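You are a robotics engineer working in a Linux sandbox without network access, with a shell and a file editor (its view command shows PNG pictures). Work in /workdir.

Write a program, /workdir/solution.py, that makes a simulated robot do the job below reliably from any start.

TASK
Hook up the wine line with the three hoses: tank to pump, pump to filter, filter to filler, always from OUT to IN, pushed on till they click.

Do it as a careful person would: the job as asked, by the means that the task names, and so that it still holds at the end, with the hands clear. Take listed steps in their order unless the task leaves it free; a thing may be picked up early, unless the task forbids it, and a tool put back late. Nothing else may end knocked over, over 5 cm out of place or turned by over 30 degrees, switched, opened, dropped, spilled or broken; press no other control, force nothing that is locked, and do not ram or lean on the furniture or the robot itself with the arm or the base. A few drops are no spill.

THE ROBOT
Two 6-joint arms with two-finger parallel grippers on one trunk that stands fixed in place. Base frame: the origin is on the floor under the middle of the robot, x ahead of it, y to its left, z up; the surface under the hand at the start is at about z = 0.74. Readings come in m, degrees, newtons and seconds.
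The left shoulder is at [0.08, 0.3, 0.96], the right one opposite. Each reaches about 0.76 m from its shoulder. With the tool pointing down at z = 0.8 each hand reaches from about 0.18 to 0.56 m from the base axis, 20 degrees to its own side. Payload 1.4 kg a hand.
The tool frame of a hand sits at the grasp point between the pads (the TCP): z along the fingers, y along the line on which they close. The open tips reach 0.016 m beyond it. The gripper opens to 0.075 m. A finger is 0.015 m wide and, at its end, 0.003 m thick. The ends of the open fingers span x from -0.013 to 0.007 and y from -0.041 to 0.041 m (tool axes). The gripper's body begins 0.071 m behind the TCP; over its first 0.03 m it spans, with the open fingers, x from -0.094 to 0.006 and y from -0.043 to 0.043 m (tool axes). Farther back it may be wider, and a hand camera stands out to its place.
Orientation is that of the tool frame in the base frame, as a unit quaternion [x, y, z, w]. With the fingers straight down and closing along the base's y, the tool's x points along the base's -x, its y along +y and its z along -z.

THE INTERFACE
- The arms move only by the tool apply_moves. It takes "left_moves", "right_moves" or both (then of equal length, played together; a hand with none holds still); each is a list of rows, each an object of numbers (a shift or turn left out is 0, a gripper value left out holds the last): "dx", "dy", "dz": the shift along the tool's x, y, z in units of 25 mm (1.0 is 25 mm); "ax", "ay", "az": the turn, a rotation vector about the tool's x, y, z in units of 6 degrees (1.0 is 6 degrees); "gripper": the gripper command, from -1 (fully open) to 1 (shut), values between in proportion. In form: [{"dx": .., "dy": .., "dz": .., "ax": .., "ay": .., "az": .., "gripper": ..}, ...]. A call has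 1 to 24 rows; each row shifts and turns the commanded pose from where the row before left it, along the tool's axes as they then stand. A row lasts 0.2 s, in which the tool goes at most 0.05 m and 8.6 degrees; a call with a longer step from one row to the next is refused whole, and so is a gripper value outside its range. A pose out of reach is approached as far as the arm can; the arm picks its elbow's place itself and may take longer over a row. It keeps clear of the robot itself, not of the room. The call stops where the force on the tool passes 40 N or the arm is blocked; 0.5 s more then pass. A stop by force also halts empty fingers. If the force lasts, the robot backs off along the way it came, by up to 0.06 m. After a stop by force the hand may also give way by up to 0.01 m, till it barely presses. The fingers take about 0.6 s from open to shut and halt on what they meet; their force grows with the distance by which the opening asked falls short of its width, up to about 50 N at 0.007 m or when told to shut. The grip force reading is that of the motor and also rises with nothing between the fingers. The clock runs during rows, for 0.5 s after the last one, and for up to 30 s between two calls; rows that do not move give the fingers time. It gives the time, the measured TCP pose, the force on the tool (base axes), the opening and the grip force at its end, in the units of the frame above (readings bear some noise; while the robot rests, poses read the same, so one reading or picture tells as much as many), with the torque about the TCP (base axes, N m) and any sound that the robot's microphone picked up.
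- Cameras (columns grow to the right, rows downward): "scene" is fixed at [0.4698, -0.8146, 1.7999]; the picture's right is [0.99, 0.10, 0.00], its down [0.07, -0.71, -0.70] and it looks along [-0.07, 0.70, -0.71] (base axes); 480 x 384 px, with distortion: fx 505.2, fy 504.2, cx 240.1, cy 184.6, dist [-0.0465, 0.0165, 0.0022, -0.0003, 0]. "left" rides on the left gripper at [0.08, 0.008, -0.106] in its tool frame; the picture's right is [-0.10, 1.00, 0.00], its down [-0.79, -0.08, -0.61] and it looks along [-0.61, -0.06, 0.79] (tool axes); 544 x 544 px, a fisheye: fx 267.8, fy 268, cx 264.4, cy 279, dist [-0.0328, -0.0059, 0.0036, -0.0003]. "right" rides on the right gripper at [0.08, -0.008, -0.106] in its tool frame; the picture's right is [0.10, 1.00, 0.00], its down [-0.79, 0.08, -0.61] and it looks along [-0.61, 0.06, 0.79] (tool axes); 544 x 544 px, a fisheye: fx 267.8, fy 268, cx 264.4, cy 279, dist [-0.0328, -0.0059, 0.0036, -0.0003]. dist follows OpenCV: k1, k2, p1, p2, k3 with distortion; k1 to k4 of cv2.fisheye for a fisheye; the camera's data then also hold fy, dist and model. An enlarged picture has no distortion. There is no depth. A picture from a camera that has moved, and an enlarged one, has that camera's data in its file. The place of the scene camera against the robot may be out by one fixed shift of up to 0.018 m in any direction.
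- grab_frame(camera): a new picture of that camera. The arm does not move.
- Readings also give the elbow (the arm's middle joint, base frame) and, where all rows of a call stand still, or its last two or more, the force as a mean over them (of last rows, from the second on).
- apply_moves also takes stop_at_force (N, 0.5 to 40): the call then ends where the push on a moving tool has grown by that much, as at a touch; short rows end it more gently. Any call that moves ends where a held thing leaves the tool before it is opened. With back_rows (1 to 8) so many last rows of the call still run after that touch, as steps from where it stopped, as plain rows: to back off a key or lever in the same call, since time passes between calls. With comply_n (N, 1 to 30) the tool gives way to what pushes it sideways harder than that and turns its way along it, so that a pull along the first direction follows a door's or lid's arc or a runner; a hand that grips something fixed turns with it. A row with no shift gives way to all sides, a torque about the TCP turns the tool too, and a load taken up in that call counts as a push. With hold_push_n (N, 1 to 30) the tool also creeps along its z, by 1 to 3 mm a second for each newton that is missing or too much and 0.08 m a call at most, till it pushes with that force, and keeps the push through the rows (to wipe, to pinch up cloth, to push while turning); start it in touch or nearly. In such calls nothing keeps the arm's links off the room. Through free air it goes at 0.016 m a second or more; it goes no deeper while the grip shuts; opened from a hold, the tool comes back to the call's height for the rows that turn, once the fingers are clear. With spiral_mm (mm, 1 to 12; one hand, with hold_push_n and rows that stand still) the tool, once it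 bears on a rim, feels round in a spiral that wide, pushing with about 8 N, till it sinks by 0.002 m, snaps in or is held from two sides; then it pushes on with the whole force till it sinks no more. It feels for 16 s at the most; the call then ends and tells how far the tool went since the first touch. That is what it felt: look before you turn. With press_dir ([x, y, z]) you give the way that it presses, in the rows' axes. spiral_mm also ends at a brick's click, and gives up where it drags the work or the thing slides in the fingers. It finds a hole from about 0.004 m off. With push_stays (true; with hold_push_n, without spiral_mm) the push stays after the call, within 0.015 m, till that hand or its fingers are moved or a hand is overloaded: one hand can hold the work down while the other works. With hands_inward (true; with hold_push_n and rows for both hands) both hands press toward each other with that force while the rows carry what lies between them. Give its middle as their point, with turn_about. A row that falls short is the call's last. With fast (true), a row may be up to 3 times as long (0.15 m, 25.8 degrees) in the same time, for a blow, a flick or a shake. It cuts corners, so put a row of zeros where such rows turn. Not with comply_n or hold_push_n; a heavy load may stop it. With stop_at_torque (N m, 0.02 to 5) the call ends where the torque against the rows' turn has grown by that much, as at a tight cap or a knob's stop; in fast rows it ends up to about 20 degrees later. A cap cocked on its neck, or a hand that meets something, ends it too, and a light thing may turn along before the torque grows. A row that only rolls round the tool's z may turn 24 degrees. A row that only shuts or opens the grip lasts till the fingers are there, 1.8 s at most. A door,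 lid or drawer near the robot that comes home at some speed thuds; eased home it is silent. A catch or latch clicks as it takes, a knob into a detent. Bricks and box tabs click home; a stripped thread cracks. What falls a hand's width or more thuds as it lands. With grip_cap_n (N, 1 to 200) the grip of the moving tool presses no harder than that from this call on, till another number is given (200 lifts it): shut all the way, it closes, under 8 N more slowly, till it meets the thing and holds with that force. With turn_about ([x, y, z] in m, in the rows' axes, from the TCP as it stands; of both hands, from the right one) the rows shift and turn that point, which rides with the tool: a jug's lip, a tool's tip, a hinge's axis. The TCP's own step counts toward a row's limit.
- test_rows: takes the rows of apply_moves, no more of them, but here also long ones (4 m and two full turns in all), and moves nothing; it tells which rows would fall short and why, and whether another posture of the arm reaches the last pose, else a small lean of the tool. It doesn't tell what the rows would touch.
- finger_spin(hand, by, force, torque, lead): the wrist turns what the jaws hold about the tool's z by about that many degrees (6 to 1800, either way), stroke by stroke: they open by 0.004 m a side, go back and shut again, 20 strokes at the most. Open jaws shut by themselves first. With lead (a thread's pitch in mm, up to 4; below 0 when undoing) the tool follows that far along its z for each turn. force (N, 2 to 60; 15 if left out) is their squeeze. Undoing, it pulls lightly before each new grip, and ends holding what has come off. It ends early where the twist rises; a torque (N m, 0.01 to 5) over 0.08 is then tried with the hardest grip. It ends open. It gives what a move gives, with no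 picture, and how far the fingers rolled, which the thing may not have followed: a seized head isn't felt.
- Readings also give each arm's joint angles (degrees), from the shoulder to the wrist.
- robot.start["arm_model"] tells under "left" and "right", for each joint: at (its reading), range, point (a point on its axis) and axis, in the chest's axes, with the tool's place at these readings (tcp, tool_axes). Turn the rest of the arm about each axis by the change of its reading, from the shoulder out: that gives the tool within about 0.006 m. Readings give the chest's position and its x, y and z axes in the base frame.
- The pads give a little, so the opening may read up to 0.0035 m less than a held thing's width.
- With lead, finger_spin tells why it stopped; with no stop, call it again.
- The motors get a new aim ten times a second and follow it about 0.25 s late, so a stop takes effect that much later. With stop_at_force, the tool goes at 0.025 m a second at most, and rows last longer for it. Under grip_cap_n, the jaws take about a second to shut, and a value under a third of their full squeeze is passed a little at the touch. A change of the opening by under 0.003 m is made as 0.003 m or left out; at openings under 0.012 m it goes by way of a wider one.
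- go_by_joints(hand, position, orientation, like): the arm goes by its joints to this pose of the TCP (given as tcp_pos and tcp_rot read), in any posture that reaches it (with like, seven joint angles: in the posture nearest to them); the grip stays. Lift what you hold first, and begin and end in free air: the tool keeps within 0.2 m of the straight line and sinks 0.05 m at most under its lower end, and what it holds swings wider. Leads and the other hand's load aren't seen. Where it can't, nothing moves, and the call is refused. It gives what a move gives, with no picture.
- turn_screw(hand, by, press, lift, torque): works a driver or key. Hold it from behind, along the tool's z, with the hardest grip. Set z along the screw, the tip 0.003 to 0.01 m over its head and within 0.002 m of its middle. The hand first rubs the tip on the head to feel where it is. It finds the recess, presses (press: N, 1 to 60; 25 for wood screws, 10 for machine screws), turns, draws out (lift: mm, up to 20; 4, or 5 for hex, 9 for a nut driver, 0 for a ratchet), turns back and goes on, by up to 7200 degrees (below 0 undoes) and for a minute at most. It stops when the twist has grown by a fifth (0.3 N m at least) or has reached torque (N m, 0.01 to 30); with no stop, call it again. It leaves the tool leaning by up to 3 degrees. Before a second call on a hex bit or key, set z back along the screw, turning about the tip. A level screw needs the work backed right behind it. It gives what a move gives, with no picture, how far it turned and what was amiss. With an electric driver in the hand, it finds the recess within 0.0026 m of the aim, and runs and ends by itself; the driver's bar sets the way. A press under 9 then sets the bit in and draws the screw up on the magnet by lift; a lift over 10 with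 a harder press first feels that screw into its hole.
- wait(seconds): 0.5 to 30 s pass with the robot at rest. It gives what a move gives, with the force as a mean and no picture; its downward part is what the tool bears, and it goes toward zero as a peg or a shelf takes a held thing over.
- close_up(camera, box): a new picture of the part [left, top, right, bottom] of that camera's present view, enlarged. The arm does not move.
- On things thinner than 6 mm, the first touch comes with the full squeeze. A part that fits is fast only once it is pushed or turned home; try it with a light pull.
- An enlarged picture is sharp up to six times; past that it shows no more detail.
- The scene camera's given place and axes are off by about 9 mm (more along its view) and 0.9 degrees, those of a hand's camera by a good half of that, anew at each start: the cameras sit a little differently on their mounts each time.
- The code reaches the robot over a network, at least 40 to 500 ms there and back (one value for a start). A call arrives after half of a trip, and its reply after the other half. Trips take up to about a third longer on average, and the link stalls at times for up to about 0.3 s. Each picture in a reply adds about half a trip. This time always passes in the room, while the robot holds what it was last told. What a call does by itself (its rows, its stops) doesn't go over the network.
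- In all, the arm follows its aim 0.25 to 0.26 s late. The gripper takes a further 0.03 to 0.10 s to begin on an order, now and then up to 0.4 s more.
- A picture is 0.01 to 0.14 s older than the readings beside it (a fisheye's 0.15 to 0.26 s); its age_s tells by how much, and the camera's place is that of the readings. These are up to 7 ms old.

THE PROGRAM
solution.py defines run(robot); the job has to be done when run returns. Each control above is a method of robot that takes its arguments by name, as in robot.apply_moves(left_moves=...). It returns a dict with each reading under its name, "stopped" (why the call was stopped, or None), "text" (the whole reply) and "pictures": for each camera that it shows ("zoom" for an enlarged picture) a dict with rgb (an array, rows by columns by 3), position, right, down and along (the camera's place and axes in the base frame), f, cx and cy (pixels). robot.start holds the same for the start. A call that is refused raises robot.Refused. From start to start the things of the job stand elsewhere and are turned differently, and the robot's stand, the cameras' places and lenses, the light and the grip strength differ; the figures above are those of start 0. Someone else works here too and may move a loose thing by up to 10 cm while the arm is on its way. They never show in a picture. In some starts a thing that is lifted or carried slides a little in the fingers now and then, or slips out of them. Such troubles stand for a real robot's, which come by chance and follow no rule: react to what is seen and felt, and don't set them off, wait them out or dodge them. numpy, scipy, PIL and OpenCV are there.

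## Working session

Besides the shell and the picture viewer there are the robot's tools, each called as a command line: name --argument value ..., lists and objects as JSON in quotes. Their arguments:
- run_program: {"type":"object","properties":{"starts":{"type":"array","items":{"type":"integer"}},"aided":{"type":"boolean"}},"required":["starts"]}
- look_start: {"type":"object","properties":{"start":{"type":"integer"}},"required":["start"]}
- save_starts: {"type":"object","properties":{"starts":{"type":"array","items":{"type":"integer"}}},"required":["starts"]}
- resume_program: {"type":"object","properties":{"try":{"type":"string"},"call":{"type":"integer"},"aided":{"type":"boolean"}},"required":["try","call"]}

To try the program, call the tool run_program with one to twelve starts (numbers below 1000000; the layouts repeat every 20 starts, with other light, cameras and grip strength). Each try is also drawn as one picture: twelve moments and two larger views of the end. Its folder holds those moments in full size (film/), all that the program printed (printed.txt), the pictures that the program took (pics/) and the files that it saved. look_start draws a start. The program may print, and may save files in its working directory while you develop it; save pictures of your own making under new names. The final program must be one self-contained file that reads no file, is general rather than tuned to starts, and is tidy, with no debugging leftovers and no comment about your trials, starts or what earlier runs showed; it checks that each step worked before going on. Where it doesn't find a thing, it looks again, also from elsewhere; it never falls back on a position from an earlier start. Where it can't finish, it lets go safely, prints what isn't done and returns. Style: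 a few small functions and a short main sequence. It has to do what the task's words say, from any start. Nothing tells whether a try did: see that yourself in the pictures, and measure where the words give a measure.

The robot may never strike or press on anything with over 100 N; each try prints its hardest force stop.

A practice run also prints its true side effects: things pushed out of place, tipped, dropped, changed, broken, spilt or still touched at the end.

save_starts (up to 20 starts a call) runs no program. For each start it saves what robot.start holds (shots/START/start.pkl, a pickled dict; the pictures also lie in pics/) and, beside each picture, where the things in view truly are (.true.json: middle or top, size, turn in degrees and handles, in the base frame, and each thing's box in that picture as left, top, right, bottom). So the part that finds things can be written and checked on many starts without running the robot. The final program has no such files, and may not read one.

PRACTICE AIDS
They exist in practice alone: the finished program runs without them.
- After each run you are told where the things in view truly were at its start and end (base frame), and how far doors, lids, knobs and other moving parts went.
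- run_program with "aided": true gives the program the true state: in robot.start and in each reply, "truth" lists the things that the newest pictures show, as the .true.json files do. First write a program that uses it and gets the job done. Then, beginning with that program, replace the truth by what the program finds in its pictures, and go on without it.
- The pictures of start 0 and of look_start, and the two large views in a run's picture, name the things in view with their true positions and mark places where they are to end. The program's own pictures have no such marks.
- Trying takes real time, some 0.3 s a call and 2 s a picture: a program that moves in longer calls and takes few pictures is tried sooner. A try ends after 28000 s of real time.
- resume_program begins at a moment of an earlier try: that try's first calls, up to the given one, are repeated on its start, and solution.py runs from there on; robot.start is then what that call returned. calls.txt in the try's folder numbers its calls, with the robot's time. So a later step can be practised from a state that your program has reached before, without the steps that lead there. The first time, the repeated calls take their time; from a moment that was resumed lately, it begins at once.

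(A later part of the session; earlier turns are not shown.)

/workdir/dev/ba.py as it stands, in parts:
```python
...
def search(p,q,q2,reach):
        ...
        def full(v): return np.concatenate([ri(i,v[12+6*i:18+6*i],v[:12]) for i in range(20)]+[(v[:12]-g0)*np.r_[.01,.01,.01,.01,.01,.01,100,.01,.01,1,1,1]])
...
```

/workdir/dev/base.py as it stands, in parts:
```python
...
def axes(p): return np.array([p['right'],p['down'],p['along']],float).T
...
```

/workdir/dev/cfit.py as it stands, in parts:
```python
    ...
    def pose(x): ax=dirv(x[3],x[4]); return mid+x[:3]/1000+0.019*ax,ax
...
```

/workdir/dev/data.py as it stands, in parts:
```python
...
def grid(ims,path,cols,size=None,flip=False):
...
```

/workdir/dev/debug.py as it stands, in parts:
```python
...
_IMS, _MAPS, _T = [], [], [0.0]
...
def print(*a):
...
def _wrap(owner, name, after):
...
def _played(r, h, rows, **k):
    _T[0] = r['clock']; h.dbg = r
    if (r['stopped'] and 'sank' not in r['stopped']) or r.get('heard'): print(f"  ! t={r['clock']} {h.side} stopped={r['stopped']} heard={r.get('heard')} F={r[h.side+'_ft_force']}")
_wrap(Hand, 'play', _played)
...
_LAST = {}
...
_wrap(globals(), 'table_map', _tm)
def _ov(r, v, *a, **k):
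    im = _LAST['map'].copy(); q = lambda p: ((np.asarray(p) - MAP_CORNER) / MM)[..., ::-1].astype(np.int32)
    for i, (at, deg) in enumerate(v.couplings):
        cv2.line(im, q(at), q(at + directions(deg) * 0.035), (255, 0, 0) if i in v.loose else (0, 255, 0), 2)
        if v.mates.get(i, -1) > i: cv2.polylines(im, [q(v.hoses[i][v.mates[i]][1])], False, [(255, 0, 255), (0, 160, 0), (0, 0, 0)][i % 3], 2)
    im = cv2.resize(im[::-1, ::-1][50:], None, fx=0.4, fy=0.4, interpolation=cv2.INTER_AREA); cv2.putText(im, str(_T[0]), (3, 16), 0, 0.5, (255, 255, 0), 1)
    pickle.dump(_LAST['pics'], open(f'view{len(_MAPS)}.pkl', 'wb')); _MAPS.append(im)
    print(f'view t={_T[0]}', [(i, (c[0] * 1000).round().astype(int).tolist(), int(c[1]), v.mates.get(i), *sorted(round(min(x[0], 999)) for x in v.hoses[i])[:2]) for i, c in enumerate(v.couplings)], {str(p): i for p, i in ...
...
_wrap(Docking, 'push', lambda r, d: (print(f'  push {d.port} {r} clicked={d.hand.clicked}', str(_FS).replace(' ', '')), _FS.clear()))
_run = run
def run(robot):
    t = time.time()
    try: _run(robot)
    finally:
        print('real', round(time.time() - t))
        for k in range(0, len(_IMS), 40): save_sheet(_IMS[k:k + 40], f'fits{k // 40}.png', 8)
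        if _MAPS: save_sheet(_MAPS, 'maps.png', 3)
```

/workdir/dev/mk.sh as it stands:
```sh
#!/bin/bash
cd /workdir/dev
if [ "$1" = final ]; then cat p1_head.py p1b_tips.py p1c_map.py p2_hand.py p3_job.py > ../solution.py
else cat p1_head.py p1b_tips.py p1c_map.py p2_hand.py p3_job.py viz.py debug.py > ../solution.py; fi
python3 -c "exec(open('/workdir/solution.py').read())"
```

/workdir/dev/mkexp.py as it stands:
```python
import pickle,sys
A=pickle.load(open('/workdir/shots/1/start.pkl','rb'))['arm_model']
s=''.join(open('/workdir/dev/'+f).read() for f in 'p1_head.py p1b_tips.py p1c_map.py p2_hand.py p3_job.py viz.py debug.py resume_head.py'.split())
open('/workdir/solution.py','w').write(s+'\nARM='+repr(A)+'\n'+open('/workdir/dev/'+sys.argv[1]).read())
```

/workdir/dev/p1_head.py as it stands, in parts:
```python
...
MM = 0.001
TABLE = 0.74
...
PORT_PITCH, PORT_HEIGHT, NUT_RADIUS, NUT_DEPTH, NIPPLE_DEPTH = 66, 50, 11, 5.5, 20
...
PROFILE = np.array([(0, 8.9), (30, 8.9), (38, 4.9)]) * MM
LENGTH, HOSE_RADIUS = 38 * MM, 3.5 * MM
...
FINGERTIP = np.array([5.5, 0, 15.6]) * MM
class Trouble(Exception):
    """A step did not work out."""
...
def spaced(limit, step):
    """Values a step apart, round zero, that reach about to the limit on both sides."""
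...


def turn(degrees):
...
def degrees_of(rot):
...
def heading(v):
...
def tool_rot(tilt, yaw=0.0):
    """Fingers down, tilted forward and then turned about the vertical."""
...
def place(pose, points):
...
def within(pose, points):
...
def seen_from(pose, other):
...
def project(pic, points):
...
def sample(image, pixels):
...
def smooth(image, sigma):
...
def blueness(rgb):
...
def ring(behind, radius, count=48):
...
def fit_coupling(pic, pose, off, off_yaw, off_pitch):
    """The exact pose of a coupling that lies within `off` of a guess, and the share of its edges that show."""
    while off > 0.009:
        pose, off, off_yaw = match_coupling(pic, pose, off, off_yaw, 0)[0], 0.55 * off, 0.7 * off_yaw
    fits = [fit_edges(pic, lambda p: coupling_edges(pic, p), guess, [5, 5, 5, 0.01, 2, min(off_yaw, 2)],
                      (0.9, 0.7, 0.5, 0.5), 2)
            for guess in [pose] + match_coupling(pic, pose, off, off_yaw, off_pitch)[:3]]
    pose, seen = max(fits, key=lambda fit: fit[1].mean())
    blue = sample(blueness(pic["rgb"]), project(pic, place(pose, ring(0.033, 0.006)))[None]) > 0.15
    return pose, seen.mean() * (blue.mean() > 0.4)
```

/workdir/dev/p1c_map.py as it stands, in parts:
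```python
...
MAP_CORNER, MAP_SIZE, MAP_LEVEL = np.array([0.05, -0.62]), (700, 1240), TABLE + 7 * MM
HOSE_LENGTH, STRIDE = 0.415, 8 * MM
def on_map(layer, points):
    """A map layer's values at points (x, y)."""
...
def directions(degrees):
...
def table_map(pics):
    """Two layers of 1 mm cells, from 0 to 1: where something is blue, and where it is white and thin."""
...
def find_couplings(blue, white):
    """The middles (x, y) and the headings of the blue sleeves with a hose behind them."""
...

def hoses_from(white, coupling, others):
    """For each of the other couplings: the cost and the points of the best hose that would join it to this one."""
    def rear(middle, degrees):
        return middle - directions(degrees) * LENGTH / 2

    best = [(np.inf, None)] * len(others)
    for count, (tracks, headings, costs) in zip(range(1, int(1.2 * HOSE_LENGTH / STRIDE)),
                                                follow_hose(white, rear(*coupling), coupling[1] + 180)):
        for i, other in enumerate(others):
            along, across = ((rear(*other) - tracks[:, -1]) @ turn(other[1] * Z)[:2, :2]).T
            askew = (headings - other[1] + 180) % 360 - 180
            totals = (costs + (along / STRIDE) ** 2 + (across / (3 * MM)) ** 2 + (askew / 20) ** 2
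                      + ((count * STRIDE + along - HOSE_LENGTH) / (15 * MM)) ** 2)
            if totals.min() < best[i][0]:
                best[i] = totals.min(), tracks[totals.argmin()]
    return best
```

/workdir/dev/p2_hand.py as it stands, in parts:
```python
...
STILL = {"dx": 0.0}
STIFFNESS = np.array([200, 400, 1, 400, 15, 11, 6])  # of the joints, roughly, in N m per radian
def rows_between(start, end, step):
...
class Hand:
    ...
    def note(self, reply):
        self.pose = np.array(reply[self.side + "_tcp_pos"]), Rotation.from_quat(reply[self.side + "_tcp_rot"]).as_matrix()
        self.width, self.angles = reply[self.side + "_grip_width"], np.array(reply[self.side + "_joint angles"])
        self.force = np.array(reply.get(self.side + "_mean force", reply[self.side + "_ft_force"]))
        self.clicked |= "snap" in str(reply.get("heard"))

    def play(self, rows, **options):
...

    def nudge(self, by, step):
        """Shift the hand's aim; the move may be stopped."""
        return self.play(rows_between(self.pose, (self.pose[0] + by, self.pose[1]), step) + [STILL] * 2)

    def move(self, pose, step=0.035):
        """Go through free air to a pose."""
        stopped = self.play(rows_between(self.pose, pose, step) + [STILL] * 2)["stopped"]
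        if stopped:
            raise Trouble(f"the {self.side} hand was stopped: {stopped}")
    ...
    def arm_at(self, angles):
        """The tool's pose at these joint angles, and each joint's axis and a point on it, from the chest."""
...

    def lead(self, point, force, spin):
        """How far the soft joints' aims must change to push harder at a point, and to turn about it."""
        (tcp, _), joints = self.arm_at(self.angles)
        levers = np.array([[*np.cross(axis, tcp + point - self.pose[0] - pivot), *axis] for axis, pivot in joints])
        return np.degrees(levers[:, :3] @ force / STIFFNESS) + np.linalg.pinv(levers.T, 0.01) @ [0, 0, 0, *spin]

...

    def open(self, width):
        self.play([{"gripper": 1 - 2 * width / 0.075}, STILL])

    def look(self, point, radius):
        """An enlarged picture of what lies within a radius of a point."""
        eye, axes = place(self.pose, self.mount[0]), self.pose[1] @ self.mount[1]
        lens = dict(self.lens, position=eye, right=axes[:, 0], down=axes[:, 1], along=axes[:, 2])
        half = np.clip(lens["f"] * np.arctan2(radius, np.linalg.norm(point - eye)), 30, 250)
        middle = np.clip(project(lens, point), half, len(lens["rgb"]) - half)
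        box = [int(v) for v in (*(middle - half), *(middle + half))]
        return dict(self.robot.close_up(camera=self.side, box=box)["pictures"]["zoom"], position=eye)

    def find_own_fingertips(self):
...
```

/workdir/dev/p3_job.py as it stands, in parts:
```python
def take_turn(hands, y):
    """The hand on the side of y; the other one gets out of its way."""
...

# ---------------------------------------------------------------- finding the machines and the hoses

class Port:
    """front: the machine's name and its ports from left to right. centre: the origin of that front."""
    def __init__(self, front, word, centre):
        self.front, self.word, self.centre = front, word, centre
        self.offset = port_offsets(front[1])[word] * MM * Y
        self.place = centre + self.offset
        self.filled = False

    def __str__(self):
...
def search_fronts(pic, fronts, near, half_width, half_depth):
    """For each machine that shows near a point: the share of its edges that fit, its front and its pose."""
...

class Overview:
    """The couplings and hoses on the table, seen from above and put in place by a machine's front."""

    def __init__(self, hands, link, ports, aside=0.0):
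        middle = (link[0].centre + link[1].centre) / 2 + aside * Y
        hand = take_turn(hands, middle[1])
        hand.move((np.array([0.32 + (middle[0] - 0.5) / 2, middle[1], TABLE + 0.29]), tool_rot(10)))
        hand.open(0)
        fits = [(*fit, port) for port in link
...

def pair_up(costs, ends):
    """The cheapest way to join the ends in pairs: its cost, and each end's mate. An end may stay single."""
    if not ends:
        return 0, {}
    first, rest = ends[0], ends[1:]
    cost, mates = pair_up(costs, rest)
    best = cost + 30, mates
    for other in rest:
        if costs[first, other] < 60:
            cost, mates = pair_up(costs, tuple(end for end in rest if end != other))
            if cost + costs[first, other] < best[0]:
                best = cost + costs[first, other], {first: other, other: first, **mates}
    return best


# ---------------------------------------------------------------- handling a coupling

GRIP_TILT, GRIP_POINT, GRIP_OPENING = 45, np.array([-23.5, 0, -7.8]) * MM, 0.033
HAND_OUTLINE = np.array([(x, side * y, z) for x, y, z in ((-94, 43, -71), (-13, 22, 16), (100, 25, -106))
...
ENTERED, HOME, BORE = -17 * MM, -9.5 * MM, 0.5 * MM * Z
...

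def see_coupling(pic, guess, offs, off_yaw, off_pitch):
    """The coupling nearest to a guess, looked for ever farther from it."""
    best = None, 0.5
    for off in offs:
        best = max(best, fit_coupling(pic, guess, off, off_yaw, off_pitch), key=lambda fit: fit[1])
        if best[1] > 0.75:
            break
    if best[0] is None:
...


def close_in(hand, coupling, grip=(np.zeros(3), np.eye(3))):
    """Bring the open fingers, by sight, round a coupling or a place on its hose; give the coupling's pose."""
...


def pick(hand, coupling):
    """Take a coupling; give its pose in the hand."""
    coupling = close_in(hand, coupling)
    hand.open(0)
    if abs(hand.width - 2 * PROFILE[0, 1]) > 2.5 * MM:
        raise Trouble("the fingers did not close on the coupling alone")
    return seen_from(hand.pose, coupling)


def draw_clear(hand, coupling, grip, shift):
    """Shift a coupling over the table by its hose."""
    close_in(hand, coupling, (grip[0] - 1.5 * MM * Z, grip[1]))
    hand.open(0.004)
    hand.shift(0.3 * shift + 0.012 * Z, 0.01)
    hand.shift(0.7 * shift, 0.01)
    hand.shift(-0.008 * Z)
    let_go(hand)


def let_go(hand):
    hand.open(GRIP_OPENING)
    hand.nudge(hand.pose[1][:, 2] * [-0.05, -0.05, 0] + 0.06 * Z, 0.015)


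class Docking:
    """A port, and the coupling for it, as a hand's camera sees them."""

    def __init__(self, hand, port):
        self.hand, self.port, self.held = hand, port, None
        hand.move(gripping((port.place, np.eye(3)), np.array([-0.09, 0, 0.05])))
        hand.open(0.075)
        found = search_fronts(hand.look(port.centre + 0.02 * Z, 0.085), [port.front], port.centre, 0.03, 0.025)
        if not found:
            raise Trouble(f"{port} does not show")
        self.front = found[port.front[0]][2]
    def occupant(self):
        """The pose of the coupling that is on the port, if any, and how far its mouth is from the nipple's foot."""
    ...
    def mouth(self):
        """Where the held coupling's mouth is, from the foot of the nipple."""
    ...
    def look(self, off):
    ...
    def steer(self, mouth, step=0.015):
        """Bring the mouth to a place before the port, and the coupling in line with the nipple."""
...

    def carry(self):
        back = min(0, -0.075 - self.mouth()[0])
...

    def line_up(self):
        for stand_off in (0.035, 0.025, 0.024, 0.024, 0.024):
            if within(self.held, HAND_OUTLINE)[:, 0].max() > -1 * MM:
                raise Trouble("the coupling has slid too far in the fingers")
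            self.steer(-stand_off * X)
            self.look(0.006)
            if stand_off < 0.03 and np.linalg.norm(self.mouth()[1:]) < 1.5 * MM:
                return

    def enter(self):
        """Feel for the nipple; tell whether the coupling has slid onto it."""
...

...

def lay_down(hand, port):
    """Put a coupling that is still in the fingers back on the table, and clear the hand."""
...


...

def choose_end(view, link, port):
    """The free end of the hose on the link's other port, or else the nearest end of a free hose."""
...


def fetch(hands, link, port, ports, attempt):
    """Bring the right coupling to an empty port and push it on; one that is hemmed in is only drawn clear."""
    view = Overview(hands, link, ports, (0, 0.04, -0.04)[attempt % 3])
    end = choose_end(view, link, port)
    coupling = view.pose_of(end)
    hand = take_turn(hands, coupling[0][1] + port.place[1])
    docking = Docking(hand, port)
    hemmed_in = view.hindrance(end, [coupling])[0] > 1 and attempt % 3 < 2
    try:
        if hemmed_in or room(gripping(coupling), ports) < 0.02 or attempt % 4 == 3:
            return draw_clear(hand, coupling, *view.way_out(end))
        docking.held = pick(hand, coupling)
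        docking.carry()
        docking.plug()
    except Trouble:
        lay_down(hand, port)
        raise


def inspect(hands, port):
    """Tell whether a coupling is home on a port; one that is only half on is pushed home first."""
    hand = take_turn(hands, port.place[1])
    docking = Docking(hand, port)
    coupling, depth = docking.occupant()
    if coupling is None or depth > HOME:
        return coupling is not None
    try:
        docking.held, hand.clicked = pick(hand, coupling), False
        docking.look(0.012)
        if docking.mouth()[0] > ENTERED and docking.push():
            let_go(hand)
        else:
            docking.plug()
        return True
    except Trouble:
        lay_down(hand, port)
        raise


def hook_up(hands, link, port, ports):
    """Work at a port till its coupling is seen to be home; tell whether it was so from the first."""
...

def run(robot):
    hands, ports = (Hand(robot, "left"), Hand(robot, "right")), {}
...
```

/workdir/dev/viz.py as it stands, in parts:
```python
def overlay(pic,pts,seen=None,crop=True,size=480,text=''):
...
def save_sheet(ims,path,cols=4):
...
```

resume_program --try "runs/018_start0" --call 232

```text
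start 0: the program ran to its end; ended at 496 s after 6 calls; force stops 3, the hardest at 43 N; side effects: none; picture: runs/019_start0/film.png
truly, at the start (base frame, m): wine hose middle [0.351, 0.334, 0.746]; hose coupling middle [0.465, 0.394, 0.749], turned -94.0 degrees; hose coupling middle [0.455, 0.225, 0.749], turned -94.0 degrees; wine hose middle [0.302, 0.107, 0.745]; hose coupling middle [0.371, 0.229, 0.749], turned -67.0 degrees; hose coupling middle [0.439, 0.072, 0.749], turned -67.0 degrees; wine hose middle [0.262, -0.163, 0.745]; hose coupling middle [0.37, -0.073, 0.749], turned -87.0 degrees; hose coupling middle [0.377, -0.243, 0.749], turned -87.0 degrees
truly, at the end (base frame, m): wine hose middle [0.384, 0.314, 0.769]; hose coupling middle [0.482, 0.42, 0.79], turned -90.0 degrees; hose coupling middle [0.484, 0.182, 0.79], turned -90.0 degrees; wine hose middle [0.302, 0.107, 0.745]; hose coupling middle [0.371, 0.229, 0.749], turned -67.0 degrees; hose coupling middle [0.439, 0.072, 0.749], turned -67.0 degrees; wine hose middle [0.262, -0.163, 0.745]; hose coupling middle [0.37, -0.073, 0.749], turned -87.0 degrees; hose coupling middle [0.377, -0.243, 0.749], turned -87.0 degrees
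[0.0] clock: 488.9
left_tcp_pos: [0.3223, 0.2097, 0.8348]
left_tcp_rot: [-0.152, 0.908, 0.061, 0.386]
left_ft_force: [2.6, 1.5, -0.8]
left_moment: [-0.04, 0.19, -0.13]
left_grip_width: 0.0333
left_finger_force: 0.1
left_joint angles: [33.6, -5.3, 0.0, 154.1, -1.3, 124.6, 42.2]
left_elbow: [0.0561, 0.302, 1.223]
left hand out of reach, approached as far as the arm can: row 1 (row 1: the arm would meet the robot's body; short by 0.022 m and 2.0 degrees)
right_tcp_pos: [0.3317, -0.4218, 0.9593]
right_tcp_rot: [0.003, 0.965, -0.003, 0.261]
right_ft_force: [0.5, 0.4, 0.1]
right_moment: [0.02, 0.05, -0.01]
right_grip_width: 0.0749
right_finger_force: 0.0
right_joint angles: [-28.2, -10.6, 0.0, 120.9, 42.3, 76.5, -24.6]
right_elbow: [0.0349, -0.2859, 1.2192]
left joints allow a turn about the tool's z of: [0.0, -70.0]
chest position: [-0.0001, 0.0001, 0.9598]
chest axes: [[1.0, 0.0, 0.0], [0.0, 1.0, 0.0], [0.0, 0.0, 1.0]]
stops so far: 3, the hardest at 43 N
[0.0] {'stopped': None, 'text': 'every row is in reach', 'every row is in reach': '', 'pictures': {}}
[491.5] [322.6 210.9 828.1] [ 33.2  -3.6   0.  154.5  -2.9 124.3  42.3] [ 0.4 -1.   1.6] ["left joints allow a turn about the tool's z of: [170.0, -70.0]", 'stops so far: 3, the hardest at 43 N']
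[493.1] [324.  212.1 822.1] [ 32.6  -1.8   0.  154.8  -4.9 123.9  42.1] [-1.1 -1.1  2.5] ["left joints allow a turn about the tool's z of: [170.0, -70.0]", 'stops so far: 3, the hardest at 43 N']
[494.6] [326.4 211.4 815.9] [ 32.4   0.2   0.  154.9  -7.2 123.8  41.9] [-0.7 -1.3  2.3] ["left joints allow a turn about the tool's z of: [170.0, -70.0]", 'stops so far: 3, the hardest at 43 N']
[496.2] [328.1 211.5 810.4] [ 32.1   2.    0.  155.1  -9.4 123.6  41.6] [-0.6 -1.1  2.6] ["left joints allow a turn about the tool's z of: [170.0, -70.0]", 'stops so far: 3, the hardest at 43 N']
[496.2] real 5
```

```bash
cd /workdir; cat > dev/exp8.py <<'E'
def _run(robot):
    h = Hand(robot, 'left')
    def ok(pose):
        shift, spin = pose[0] - h.pose[0], degrees_of(h.pose[1].T @ pose[1])
        row = dict(zip(("dx", "dy", "dz", "ax", "ay", "az"), [*(shift @ h.pose[1] / 0.025).tolist(), *(spin / 6).tolist()]))
        return 'every row is in reach' in robot.test_rows(left_moves=[row])['text']
    for tilt, yaw in ((45, 0), (45, 25), (45, -25), (30, 0), (15, 0)):
        for z in (0.755, 0.79, 0.83):
            out = []
            for y in (-0.1, 0.05, 0.2, 0.3, 0.42):
                lo, hi = 0.22, 0.38
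                for _ in range(4):
                    mid = (lo + hi) / 2
                    if ok((np.array([mid, y, z]), tool_rot(tilt, yaw))): hi = mid
                    else: lo = mid
                out.append(round(hi * 1000))
            print('  ', tilt, yaw, z, out)
E
python3 dev/mkexp.py exp8.py; cat > dev/t12.py <<'E'
import pickle,sys,glob,cv2,numpy as np
exec(''.join(open('/workdir/dev/'+f).read() for f in 'p1_head.py p1b_tips.py p1c_map.py p2_hand.py p3_job.py'.split()))
from data import grid
ims=[]
for run,k in (('018_start0',11),('018_start0',0),('018_start1',5),('018_start5',3)):
    blue,white=table_map(pickle.load(open(f'/workdir/runs/{run}/view{k}.pkl','rb')))
    ims.append((np.dstack([white,white,np.maximum(white,blue)])*255).astype(np.uint8)[::-1,::-1][180:560,130:1000])
grid(ims,'/workdir/view/t.png',2)
E
cd dev; python3 t12.py
```

```text
(no output)
```

run_program --starts '[1]' --aided true

```text
start 1: the program ran to its end; ended at 64 s after 300 calls; force stops 0; side effects: none; picture: runs/020_start1/film.png
truly, at the start (base frame, m): wine hose middle [0.315, 0.252, 0.745]; hose coupling middle [0.433, 0.326, 0.749], turned -95.0 degrees; hose coupling middle [0.418, 0.157, 0.749], turned -95.0 degrees; wine hose middle [0.257, -0.017, 0.744]; hose coupling middle [0.319, 0.109, 0.749], turned -64.0 degrees; hose coupling middle [0.395, -0.043, 0.749], turned -64.0 degrees; wine hose middle [0.236, -0.248, 0.744]; hose coupling middle [0.355, -0.176, 0.749], turned -96.0 degrees; hose coupling middle [0.338, -0.344, 0.749], turned -96.0 degrees
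truly, at the end (base frame, m): wine hose middle [0.315, 0.252, 0.745]; hose coupling middle [0.433, 0.326, 0.749], turned -95.0 degrees; hose coupling middle [0.418, 0.157, 0.749], turned -95.0 degrees; wine hose middle [0.257, -0.017, 0.744]; hose coupling middle [0.319, 0.109, 0.749], turned -64.0 degrees; hose coupling middle [0.395, -0.043, 0.749], turned -64.0 degrees; wine hose middle [0.236, -0.248, 0.744]; hose coupling middle [0.355, -0.176, 0.749], turned -96.0 degrees; hose coupling middle [0.338, -0.344, 0.749], turned -96.0 degrees
[0.0] real 52
```

```bash
cd /workdir; cat runs/020_start1/log.txt
```

```text
   45 0 0.755 [320, 320, 320, 320, 320]
   45 0 0.79 [330, 330, 330, 330, 330]
   45 0 0.83 [330, 330, 330, 330, 330]
   45 25 0.755 [320, 320, 320, 320, 320]
   45 25 0.79 [320, 320, 320, 320, 320]
   45 25 0.83 [320, 320, 320, 320, 320]
   45 -25 0.755 [310, 310, 310, 310, 270]
   45 -25 0.79 [310, 310, 310, 310, 260]
   45 -25 0.83 [310, 310, 310, 310, 230]
   30 0 0.755 [320, 320, 320, 320, 320]
   30 0 0.79 [320, 320, 320, 320, 320]
   30 0 0.83 [230, 230, 240, 260, 230]
   15 0 0.755 [300, 300, 300, 300, 300]
   15 0 0.79 [230, 230, 230, 240, 230]
   15 0 0.83 [230, 230, 230, 250, 230]
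real 52
```

View /workdir/view/t.png

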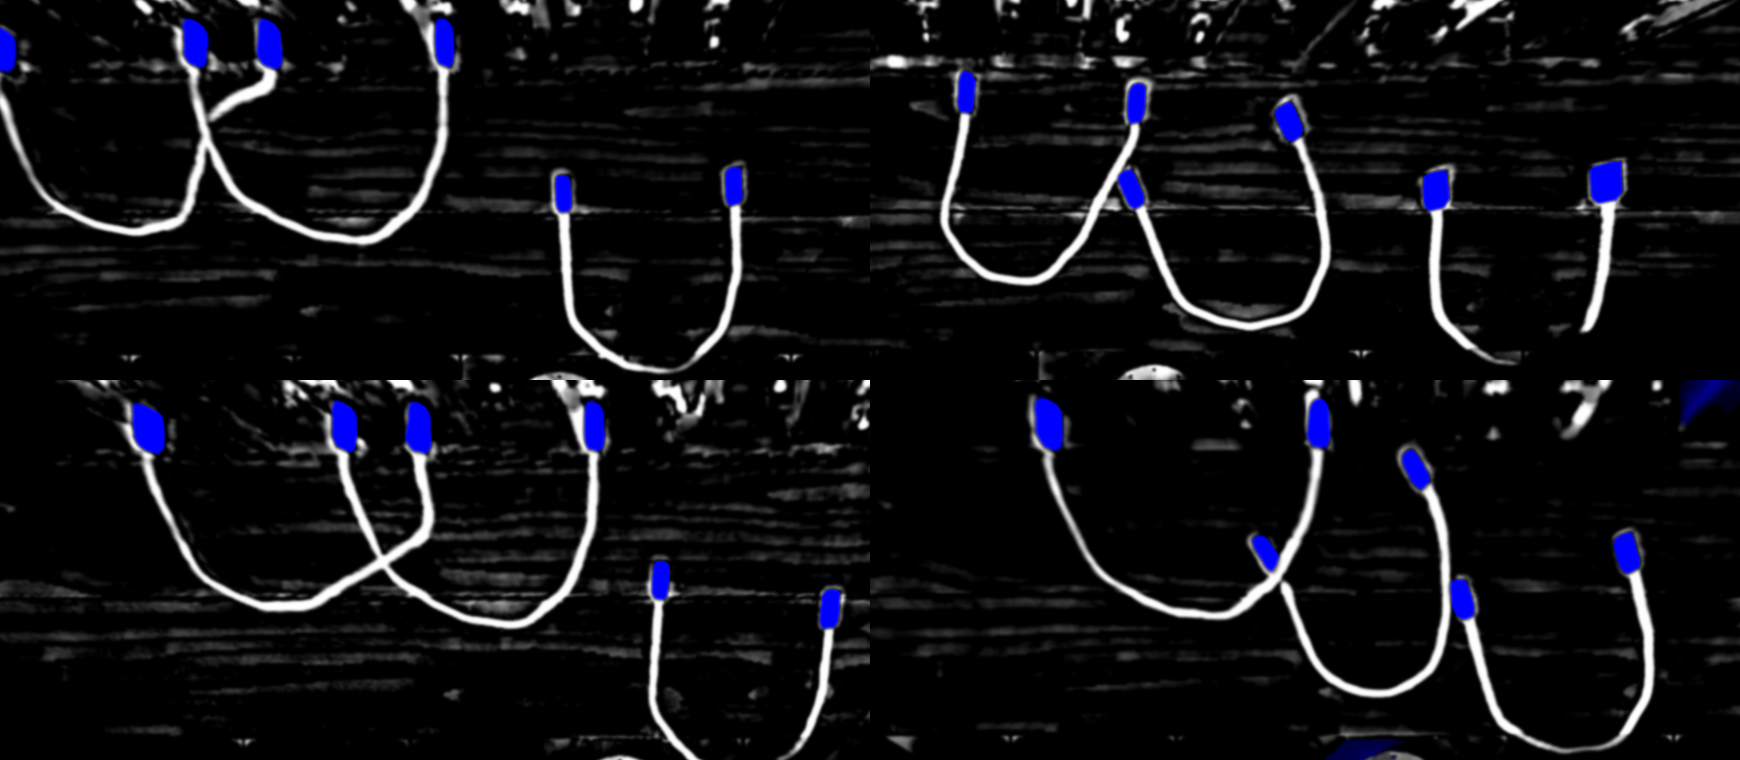

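```bash
cd /workdir/dev; cp p3_job.py old_p3_v2.py; python3 - <<'E'
s=open('p2_hand.py').read()
s=s.replace('''    def nudge(self, by, step):
        """Shift the hand's aim; the move may be stopped."""
        return self.play(rows_between(self.pose, (self.pose[0] + by, self.pose[1]), step) + [STILL] * 2)
''','''    def nudge(self, by, step):
        """Shift the hand's aim; the move may be stopped."""
        self.play(rows_between(self.pose, (self.pose[0] + by, self.pose[1]), step) + [STILL] * 2)

    def feel(self, pose):
        """Go slowly toward a pose; tell whether something was touched on the way."""
        return bool(self.play(rows_between(self.pose, pose, 0.002) + [STILL] * 2, stop_at_force=9)["stopped"])
''')
s=s.replace('''        return dict(self.robot.close_up(camera=self.side, box=box)["pictures"]["zoom"], position=eye)
''','''        reply = self.robot.close_up(camera=self.side, box=box)
        self.listen(reply)
        return dict(reply["pictures"]["zoom"], position=eye)
''')
s=s.replace('''        self.clicked |= "snap" in str(reply.get("heard"))
''','''        self.listen(reply)

    def listen(self, reply):
        self.clicked |= "snap" in str(reply.get("heard"))
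''')
open('p2_hand.py','w').write(s)

s=open('p1c_map.py').read()
s=s.replace('def hoses_from(white, coupling, others):','def hoses_from(white, coupling, others, lengths):')
s=s.replace('int(1.2 * HOSE_LENGTH / STRIDE)','int(1.25 * HOSE_LENGTH / STRIDE)').replace('along - HOSE_LENGTH) / (15','along - lengths[i]) / (18')
s+='''

def pair_up(costs, ends):
    """The cheapest way to join the ends in pairs: its cost, and each end's mate. An end may stay single."""
    if not ends:
        return 0, {}
    first, rest = ends[0], ends[1:]
    cost, mates = pair_up(costs, rest)
    best = cost + 30, mates
    for other in rest:
        if costs[first, other] < 60:
            cost, mates = pair_up(costs, tuple(end for end in rest if end != other))
            if cost + costs[first, other] < best[0]:
                best = cost + costs[first, other], {first: other, other: first, **mates}
    return best
'''
open('p1c_map.py','w').write(s)

s=open('p3_job.py').read()
head=s[:s.index('class Overview')]
head=head.replace('''        self.filled = False
''','''        self.filled, self.clicked, self.depth = False, False, None
''')
body='''def view_from_above(hands, link, aside):
    """Pictures of the table before a link's machines, with the camera put in place by one machine's front."""
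    middle = (link[0].centre + link[1].centre) / 2 + aside * Y
    hand = take_turn(hands, middle[1])
    hand.move((np.array([0.32 + (middle[0] - 0.5) / 2, middle[1], TABLE + 0.29]), tool_rot(10)))
    hand.open(0)
    fits = [(*fit, port) for port in link
            for fit in search_fronts(hand.look(port.centre + 0.02 * Z, 0.12), [port.front], port.centre, 0.06, 0.04).values()]
    if not fits or max(fit[0] for fit in fits) < 0.6:
        raise Trouble("no machine shows from above")
    _, _, seen, port = max(fits, key=lambda fit: fit[0])
    pics = [hand.look(np.array([0.33, middle[1] + y, TABLE]), 0.24) for y in (0.27, 0, -0.27)]
    return [dict(pic, position=port.centre + within(seen, pic["position"]),
                 **{axis: pic[axis] @ seen[1] for axis in ("right", "down", "along")}) for pic in pics]


def lying(point, degrees, ahead):
    """The pose of a coupling on the table whose mouth is so far ahead of a point (x, y)."""
    rot = turn(degrees * Z)
    return np.array([*point, TABLE + PROFILE[0, 1]]) + rot @ X * ahead, rot


class Overview:
    """The loose couplings, then the one that is plugged in on this link, if any; and which share a hose."""

    def __init__(self, pics, link, ports):
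        self.ports, self.eye = ports, pics[0]["position"]
        self.blue, self.white = table_map(pics)
        plugs = {port: self.shadow(port.place - (NUT_DEPTH * MM + LENGTH / 2) * X) for port in ports if port.filled}
        self.ends = [(at, degrees) for at, degrees in find_couplings(self.blue, self.white)
                     if all(np.linalg.norm(at - spot) > 0.03 for spot in plugs.values())]
        self.loose = range(len(self.ends))
        self.ends += [(plugs[port], 0.0) for port in link if port.filled]
        raised = 0.03 * (np.arange(len(self.ends)) >= len(self.loose))
        self.hoses = [hoses_from(self.white, end, self.ends, HOSE_LENGTH + raised + more) for end, more in zip(self.ends, raised)]
        costs = np.array([[cost for cost, _ in row] for row in self.hoses])
        self.mates = pair_up(np.minimum(costs, costs.T), tuple(range(len(costs))))[1]

    def shadow(self, point):
        """Where a point above the table shows on the map."""
        return (self.eye + (point - self.eye) * (MAP_LEVEL - self.eye[2]) / (point[2] - self.eye[2]))[:2]

    def end_for(self, port, other):
        """The free end of the hose on the link's other port, or else the outermost end of a free hose."""
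        if other.filled:
            end = self.mates.get(len(self.loose))
        else:
            end = max(self.mates, key=lambda i: (port.place - other.place)[1] * self.ends[i][0][1], default=None)
        if end is None:
            raise Trouble("no coupling for it in sight")
        return Hose(self, end)


class Hose:
    """A loose end on the map: its coupling, the hose behind it, and what else lies about."""

    def __init__(self, view, end):
        self.ports, self.coupling = view.ports, lying(*view.ends[end], LENGTH / 2)
        self.track = view.hoses[end][view.mates[end]][1]
        own = np.zeros(MAP_SIZE, np.uint8)
        for points, width in ((self.track, 15), (place(self.coupling, np.outer([-8, -30], X * MM)), 32)):
            cv2.polylines(own, [((points[:, :2] - MAP_CORNER) / MM)[:, ::-1].round().astype(np.int32)], False, 1, width)
        self.own = np.dstack([view.blue * own, view.white * own]).astype(np.float32)
        self.others = smooth(np.maximum(view.white, view.blue) * (1 - own), 2)

    def hindrance(self, grip, tilt=GRIP_TILT):
        """How much is in the way of a hand that grips there. Under 1 it is free."""
        fingers = np.array(list(product(range(-36, -9, 4), range(-24, 25, 4), [0]))) * MM
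        return (on_map(self.others, place(grip, fingers)).max() / 0.55
                + max(0, -room(gripping(grip, tilt=tilt), self.ports)) / 0.003)

    def way_out(self):
        """Where and with what tilt to take the hose, and how to shift it so that its coupling is free."""
        grips = [self.coupling] + [lying(self.track[i], heading(self.track[i - 2] - self.track[i + 2]), -GRIP_POINT[0])
                                   for i in range(2, 14)]
        shifts = [np.array([x, y, 0]) for x in spaced(0.12, 0.01) for y in spaced(0.07, 0.01) if np.hypot(x, y) > 0.025]
        shift = min(shifts, key=lambda by: np.linalg.norm(by * [1, 1.5, 0]) / 0.05 + sum(
            self.hindrance((self.coupling[0] + by + margin, self.coupling[1])) for margin in 0.012 * np.array([X + Y, -X - Y])))
        _, grip, tilt = min(((self.hindrance(grip, tilt) + 0.08 * i
                              + max(0, -room(gripping((grip[0] + shift, grip[1]), tilt=tilt), self.ports)) / 0.01, grip, tilt)
                             for i, grip in enumerate(grips) for tilt in (GRIP_TILT, -8)), key=lambda option: option[0])
        return grip, tilt, shift

    def drift(self, pic, point):
        """How far from its place on the map a picture from close by shows the hose round a point."""
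        near = np.pad(np.dstack(table_map([pic])).astype(np.float32), ((100, 100), (100, 100), (0, 0)))
        i, j = ((point[:2] - MAP_CORNER) / MM).astype(int) + 100
        stencil = np.pad(self.own, ((100, 100), (100, 100), (0, 0)))[i - 30:i + 61, j - 50:j + 51]
        scores = cv2.matchTemplate(near[i - 60:i + 91, j - 80:j + 81], stencil, cv2.TM_CCORR) / (stencil ** 2).sum()
        offsets = np.dstack(np.indices(scores.shape)) - 30
        best = np.unravel_index((scores - (offsets ** 2).sum(2) / 70 ** 2).argmax(), scores.shape)
        if scores[best] < 0.35:
            raise Trouble("the hose is not where it was")
        return np.array([*offsets[best], 0]) * MM


'''
tail=s[s.index('# ---------------------------------------------------------------- handling a coupling'):]
a=tail.index('GRIP_TILT, GRIP_POINT'); b=tail.index('def see_coupling')
grip='''# ---------------------------------------------------------------- the grip

GRIP_TILT, GRIP_POINT, GRIP_OPENING = 45, np.array([-25, 0, -7]) * MM, 0.033
HAND_OUTLINE = np.array([(x, side * y, z) for x, y, z in ((-94, 43, -71), (-13, 22, 16), (85, 15, -106))
                         for side in (-1, 1)]) * MM
STAND_FRONT, STAND_TOP = 0.195, 0.866  # the robot's own stand, as it bounds that outline


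def gripping(coupling, offset=0.0, tilt=GRIP_TILT):
    """The pose of the tool that holds a coupling, or stands off from it by an offset in the coupling's axes."""
    rot = coupling[1] @ tool_rot(tilt)
    return place(coupling, GRIP_POINT + offset) - rot @ FINGERTIP, rot


def room(tool, ports):
    """The room to spare for a hand at this pose: to the machines, what is plugged on them, and the robot's stand."""
    x, _, z = place(tool, HAND_OUTLINE).T
    faces = [port.place[0] - 0.028 - 0.045 * (port.filled and abs(port.place[1] - tool[0][1]) < 0.045) for port in ports]
    return min(min(faces) - x.max(), x[z < STAND_TOP].min() - STAND_FRONT)


'''
tail=tail[:a]+'ENTERED, HOME, BORE = -17.5 * MM, -7 * MM, 0.5 * MM * Z\n\n\n'+tail[b:]
head=head.replace('# ---------------------------------------------------------------- finding the machines',grip+'# ---------------------------------------------------------------- finding the machines')
a=tail.index('def close_in'); b=tail.index('def let_go')
tail=tail[:a]+'''def pick(hand, coupling):
    """Close in on a coupling by sight and take it; give its pose in the hand."""
    hand.open(GRIP_OPENING)
    for height, offs, off_yaw in ((0.075, (0.012, 0.024), 12), (0.04, (0.008,), 3), (0.023, (0.005,), 2)):
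        hand.move(gripping(coupling, height * (Z - X / 4)), 0.03)
        coupling = see_coupling(hand.look(place(coupling, -0.02 * X), 0.025 + offs[-1]), coupling, offs, off_yaw, 4)
    hand.feel(gripping(coupling))
    if (np.abs((hand.pose[0] - gripping(coupling)[0]) @ coupling[1]) > [0.005, 0.005, 0.0035]).any():
        raise Trouble("the fingers do not get round the coupling")
    hand.open(0)
    if abs(hand.width - 2 * PROFILE[0, 1]) > 2.5 * MM:
        raise Trouble("the fingers did not close on the coupling alone")
    return seen_from(hand.pose, coupling)


def draw_clear(hand, hose):
    """Shift a hemmed-in end over the table to where its coupling can be taken."""
    grip, tilt, shift = hose.way_out()
    hand.open(GRIP_OPENING)
    hand.move(gripping(grip, 0.13 * Z - 0.02 * X, tilt))
    hand.move(gripping(grip, 0.07 * Z, tilt))
    spot = place(grip, GRIP_POINT)
    grip = grip[0] + hose.drift(hand.look(spot + 0.015 * X, 0.08), spot), grip[1]
    hand.move(gripping(grip, 0.025 * Z, tilt), 0.015)
    if not any(hand.feel(gripping(grip, -depth * Z, tilt)) for depth in (0.008, 0.03)):
        raise Trouble("the fingers do not get down to the hose")
    hand.open(0.004)
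    hand.shift(0.3 * shift + 0.01 * Z, 0.01)
    hand.shift(0.7 * shift, 0.01)
    hand.shift(-0.005 * Z)
    let_go(hand)


'''+tail[b:]
tail=tail.replace('''            if within(self.held, HAND_OUTLINE)[:, 0].max() > -1 * MM:
                raise Trouble("the coupling has slid too far in the fingers")
            self.steer(-stand_off * X)
            self.look(0.006)
            if stand_off < 0.03 and np.linalg.norm(self.mouth()[1:]) < 1.5 * MM:
                return
''','''            self.check_grip()
            self.steer(-stand_off * X)
            self.look(0.006)
            if stand_off < 0.03 and np.linalg.norm(self.mouth()[1:]) < 1 * MM:
                return
''').replace("(0.035, 0.025, 0.024, 0.024, 0.024)","(0.035, 0.027, 0.025, 0.023, 0.022)")
tail=tail.replace('''    def carry(self):''','''    def check_grip(self):
        body, fingers = within(self.held, HAND_OUTLINE)[[0, 2], 0]
        if body > -6.5 * MM or fingers > -3 * MM:
            raise Trouble("the coupling has slid too far in the fingers")

    def carry(self):''')
a=tail.index('    def enter'); b=tail.index('def lay_down')
tail=tail[:a]+'''    def entered(self):
        return self.mouth()[0] > ENTERED and np.linalg.norm(self.mouth()[1:]) < 2 * MM

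    def enter(self):
        """Slide the coupling onto the nipple; where it bears on the rim, feel round for the bore."""
        self.hand.nudge(self.front[1] @ (-0.0135 * X - self.mouth()), 0.002)
        self.look(0.006)
        if not self.entered():
            self.hand.play([STILL] * 4, hold_push_n=8, spiral_mm=2.5, press_dir=(X @ self.hand.pose[1]).tolist())
            self.look(0.006)

    def push(self):
        """Push ever harder, and only along the nipple, till it clicks; then take the load off."""
        hand, aim = self.hand, self.hand.angles
        self.check_grip()
        for _ in range(20):
            if hand.clicked or np.linalg.norm(hand.force) > 34 or self.mouth()[0] > 2 * MM or hand.width < 0.014:
                break
            at, rot = self.coupling()
            aim = hand.press(aim, at, 3.5 * X + (hand.force - 1.5 * Z) * [0, 0.6, 0.6], 0.4 * degrees_of(self.front[1] @ rot.T))
        for _ in range(4):
            if np.linalg.norm(hand.force) > 6:
                aim = hand.press(aim, self.coupling()[0], 0.75 * hand.force, np.zeros(3))

    def plug(self):
        """Push the held coupling home and let go; without a click, draw it off and begin again."""
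        self.hand.clicked = False
        for _ in range(3):
            if not self.entered():
                self.line_up()
                self.enter()
            if self.entered():
                self.push()
            if self.hand.clicked:
                self.port.clicked, self.port.depth = True, None
                return let_go(self.hand)
            self.hand.nudge(self.front[1] @ X * (-0.036 - self.mouth()[0]), 0.003)
            self.look(0.008)
        raise Trouble("no click")


'''+tail[b:]
a=tail.index('def choose_end')
tail=tail[:a]+'''def fetch(hands, link, port, ports, attempt):
    """Bring the right coupling to an empty port and push it on; one that is hemmed in is only drawn clear."""
    pics = view_from_above(hands, link, (0, 0.04, -0.04)[attempt % 3])
    hose = Overview(pics, link, ports).end_for(port, link[port is link[0]])
    hand = take_turn(hands, hose.coupling[0][1] + port.place[1])
    try:
        if hose.hindrance(hose.coupling) > (1, 1, 2.5, -1)[attempt % 4]:
            return draw_clear(hand, hose)
        docking = Docking(hand, port)
        docking.held = pick(hand, hose.coupling)
        docking.carry()
        docking.plug()
    except Trouble:
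        lay_down(hand, port)
        raise


def push_home(docking, coupling):
    """Take hold again of a coupling that is only half on."""
    try:
        docking.held = pick(docking.hand, coupling)
        docking.look(0.012)
        docking.plug()
    except Trouble:
        lay_down(docking.hand, docking.port)
        raise


def hook_up(hands, link, port, ports):
    """Work at a port till its coupling has clicked and is seen to sit there; tell whether it did from the first."""
    for attempt in range(13):
        try:
            docking = Docking(take_turn(hands, port.place[1]), port)
            coupling, depth = docking.occupant()
            port.filled = port.clicked = port.clicked and depth > (port.depth or HOME - 2 * MM) - 2 * MM
            if port.filled:
                port.depth = port.depth or depth
                return attempt == 0
            if coupling:
                push_home(docking, coupling)
            else:
                fetch(hands, link, port, ports, attempt)
        except Trouble as trouble:
            print(f"{port}: {trouble}")
    raise Trouble(f"{port} could not be hooked up")


'''+tail[tail.index('def run(robot)'):]
open('p3_job.py','w').write(head+body+tail)

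s=open('p2_hand.py').read()
a=s.index('    def lead('); b=s.index('    def open(')
s=s[:a]+'''    def press(self, aim, point, force, spin):
        """Change the soft joints' aim so as to push harder at a point and to turn about it; give the new aim."""
        (tcp, _), joints = self.arm_at(self.angles)
        levers = np.array([[*np.cross(axis, tcp + point - self.pose[0] - pivot), *axis] for axis, pivot in joints])
        new = aim + np.degrees(levers[:, :3] @ force / STIFFNESS) + np.linalg.pinv(levers.T, 0.01) @ [0, 0, 0, *spin]
        stopped = self.play(rows_between(self.arm_at(aim)[0], self.arm_at(new)[0], 0.006) + [STILL] * 3)["stopped"]
        return self.angles if stopped else new

'''+s[b:]
open('p2_hand.py','w').write(s)

s=open('debug.py').read()
a=s.index('def _ov('); b=s.index('_run = run')
s=s[:a]+'''def _ov(r, v, pics, link, ports):
    im = _LAST['map'].copy(); q = lambda p: ((np.asarray(p)[..., :2] - MAP_CORNER) / MM)[..., ::-1].astype(np.int32)
    for i, (at, deg) in enumerate(v.ends):
        cv2.line(im, q(at), q(at + directions(deg) * 0.035), (255, 0, 0) if i in v.loose else (0, 255, 0), 2)
        if v.mates.get(i, -1) > i: cv2.polylines(im, [q(v.hoses[i][v.mates[i]][1])], False, [(255, 0, 255), (0, 160, 0), (0, 0, 0)][i % 3], 2)
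    im = cv2.resize(im[::-1, ::-1][50:600, 60:1180], None, fx=0.34, fy=0.34, interpolation=cv2.INTER_AREA); cv2.putText(im, str(_T[0]), (3, 16), 0, 0.5, (255, 255, 0), 1)
    pickle.dump((pics, [str(p) for p in link], [(p.front, p.word, p.centre, p.filled) for p in ports]), open(f'view{len(_MAPS)}.pkl', 'wb')); _MAPS.append(im)
    print(f'view t={_T[0]}', [(i, (c[0] * 1000).round().astype(int).tolist(), int(c[1]), v.mates.get(i), *sorted(round(min(x[0], 999)) for x in v.hoses[i])[:2]) for i, c in enumerate(v.ends)])
_wrap(Overview, '__init__', _ov)
_wrap(Docking, 'occupant', lambda r, d: print(f'  occupant t={_T[0]} {d.port} depth {r[1] * 1000:.1f} share {_LAST["share"]:.2f}'))
_wrap(Hose, 'way_out', lambda r, h: print('  way_out grip', within(h.coupling, r[0][0]) * 1000, 'tilt', r[1], 'shift', r[2] * 1000))
_wrap(Hose, 'drift', lambda r, h, pic, p: (print('  drift', r * 1000), _IMS.append(overlay(pic, np.c_[h.track[:16], np.full(16, MAP_LEVEL)] + r, crop=False, size=240, text=f'{_T[0]} drift'))))
_wrap(Overview, 'end_for', lambda r, v, port, o: print(f'  end for {port}', r.coupling[0][:2] * 1000, round(heading(r.coupling[1][:, 0])), 'hindrance', round(r.hindrance(r.coupling), 1), 'room', round(room(gripping(r.coupling), v.ports) * 1000)))
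_wrap(Hand, 'feel', lambda r, h, pose: print(f'  feel t={_T[0]}', r, 'off by', (h.pose[0] - pose[0]) * 1000, 'F', h.force))
_wrap(Hand, 'open', lambda r, h, w: w < 0.01 and h.pose[0][2] < 0.85 and print('  width', h.width))
_wrap(Hand, 'play', lambda r, h, rows, **k: (k.get('spiral_mm') and print('  spiral', r['stopped']), [print('  reach', l[-110:]) for l in r['text'].split('\\n') if 'out of reach' in l]))
_FS = []
_wrap(Hand, 'press', lambda r, h, *a: _FS.append(h.force.round().astype(int).tolist()))
_wrap(Docking, 'push', lambda r, d: (print(f'  push {d.port} clicked={d.hand.clicked}', str(_FS).replace(' ', '')), _FS.clear()))
'''+s[b:]
s=s.replace("'sank' not in r['stopped']","'sank' not in r['stopped'] and not k.get('stop_at_force')").replace("save_sheet(_MAPS, 'maps.png', 3)","save_sheet(_MAPS, 'maps.png', 4)")
open('debug.py','w').write(s)

s=open('p1_head.py').read()
s=s.replace('''    blue = sample(blueness(pic["rgb"]), project(pic, place(pose, ring(0.033, 0.006)))[None]) > 0.15
    return pose, seen.mean() * (blue.mean() > 0.4)''','''    body = np.vstack([ring(behind, 0.006) for behind in (0.01, 0.02, 0.033)])
    blue = sample(blueness(pic["rgb"]), project(pic, place(pose, body))[None]) > 0.15
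    return pose, seen.mean() * (blue.mean() > 0.33)''')
open('p1_head.py','w').write(s)
E
./mk.sh; cat > t13.py <<'E'
import pickle,sys,glob,cv2,re,numpy as np,time
exec(''.join(open('/workdir/dev/'+f).read() for f in 'p1_head.py p1b_tips.py p1c_map.py p2_hand.py p3_job.py'.split()))
np.set_printoptions(suppress=True,precision=0)
for run,k,n in (('018_start13',4,3),('018_start13',6,3),('018_start0',0,0),('018_start0',3,1),('018_start0',4,2),('018_start0',11,4),('018_start1',2,2),('018_start1',5,4),('018_start1',7,5),('018_start5',1,1),('018_start5',3,2)):
    L=open(f'/workdir/runs/{run}/log.txt').read(); P=eval(re.search('ports (.*)',L)[1]); ports=[]
    for i,name in enumerate(['TANK OUT','PUMP IN','PUMP OUT','FILTER IN','FILTER OUT','FILLER IN']):
        p=Port((name.split()[0],(name.split()[1],)),name.split()[1],np.array([*P[name],790])*MM); p.filled=i<n; ports.append(p)
    link=ports[n//2*2:n//2*2+2]; t=time.time()
    v=Overview(pickle.load(open(f'/workdir/runs/{run}/view{k}.pkl','rb')),link,ports); h=v.end_for(link[n%2],link[1-n%2]); g,tilt,sh=h.way_out()
    print(run,k,[(i, (c[0] * 1000).round().astype(int).tolist(), v.mates.get(i), *sorted(round(min(x[0], 999)) for x in v.hoses[i])[:2]) for i, c in enumerate(v.ends)],'\n    ',h.coupling[0]*1000,round(h.hindrance(h.coupling),1),within(h.coupling,g[0])*1000,tilt,sh*1000,round(time.time()-t,1))
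E
python3 t13.py
```

```text
018_start13 4 [(0, [334, -204], 2, 26, 330), (1, [432, -142], 3, 9, 337), (2, [390, -366], 0, 26, 172), (3, [523, 117], 1, 9, 201)] 
     [ 449. -151.  749.] 0.0 [0. 0. 0.] 45 [-20.  20.   0.] 3.3
018_start13 6 [(0, [334, -204], 2, 27, 330), (1, [432, -142], 3, 10, 337), (2, [390, -366], 0, 26, 177), (3, [523, 122], 1, 10, 201)] 
     [ 449. -151.  749.] 0.0 [0. 0. 0.] 45 [-20.  20.   0.] 3.2
018_start0 0 [(0, [380, 228], 4, 6, 331), (1, [378, -76], 6, 24, 24), (2, [478, 394], 3, 8, 42), (3, [466, 222], 2, 7, 38), (4, [448, 70], 0, 6, 38), (5, [384, -242], None, 24, 320), (6, [388, -260], 1, 24, 314)] 
     [497. 393. 749.] 0.7 [-29.  -1.   0.] 45 [-20. -20.   0.] 4.8
018_start0 3 [(0, [380, 228], 1, 6, 330), (1, [448, 70], 0, 6, 36), (2, [378, -76], 5, 273, 287), (3, [466, 222], 6, 9, 254), (4, [384, -242], None, 29, 186), (5, [390, -260], 2, 27, 314), (6, [529, 440], 3, 9, 44)] 
     [485. 219. 749.] 0.1 [0. 0. 0.] 45 [-30.   0.   0.] 5.4
018_start0 4 [(0, [384, -68], 3, 16, 339), (1, [384, 238], 2, 6, 337), (2, [452, 80], 1, 6, 332), (3, [390, -236], 0, 16, 329)] 
     [401. 246. 749.] 1.3 [-29.   0.   0.] -8 [-30. -20.   0.] 3.0
018_start0 11 [(0, [384, -244], 1, 11, 332), (1, [376, -74], 0, 11, 332)] 
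     [395. -73. 749.] 0.8 [-37.  -0.   0.] -8 [30.  0.  0.] 1.9
018_start1 2 [(0, [338, -342], 2, 23, 327), (1, [396, -38], 3, 7, 334), (2, [356, -172], 0, 22, 329), (3, [318, 114], 1, 7, 249)] 
     [335. 122. 749.] 6.6 [-37.   1.   0.] -8 [70. 20.  0.] 3.1
018_start1 5 [(0, [340, -340], 1, 19, 335), (1, [370, -170], 0, 19, 336)] 
     [ 389. -171.  749.] 0.5 [-37.   0.   0.] -8 [30.  0.  0.] 2.0
018_start1 7 [(0, [342, -344], 1, 6, 330), (1, [517, -174], 0, 6, 413)] 
     [ 359. -352.  749.] 0.3 [0. 0. 0.] 45 [30. 10.  0.] 3.2
018_start5 1 [(0, [390, 88], 2, 6, 60), (1, [504, 140], 6, 14, 28), (2, [474, -62], 0, 6, 87), (3, [344, -108], 4, 15, 326), (4, [392, -276], 3, 14, 116), (5, [268, 614], None, 209, 361), (6, [517, 275], 1, 15, 57)] 
     [521. 148. 749.] 14.5 [-45.  -2.   0.] 45 [-60.  10.   0.] 5.6
018_start5 3 [(0, [396, -268], 1, 13, 120), (1, [348, -102], 0, 14, 328), (2, [480, -56], 3, 8, 170), (3, [396, 94], 2, 7, 57)] 
     [413. 103. 749.] 1.8 [-53.  -1.   0.] 45 [ 0. 30.  0.] 3.3
```

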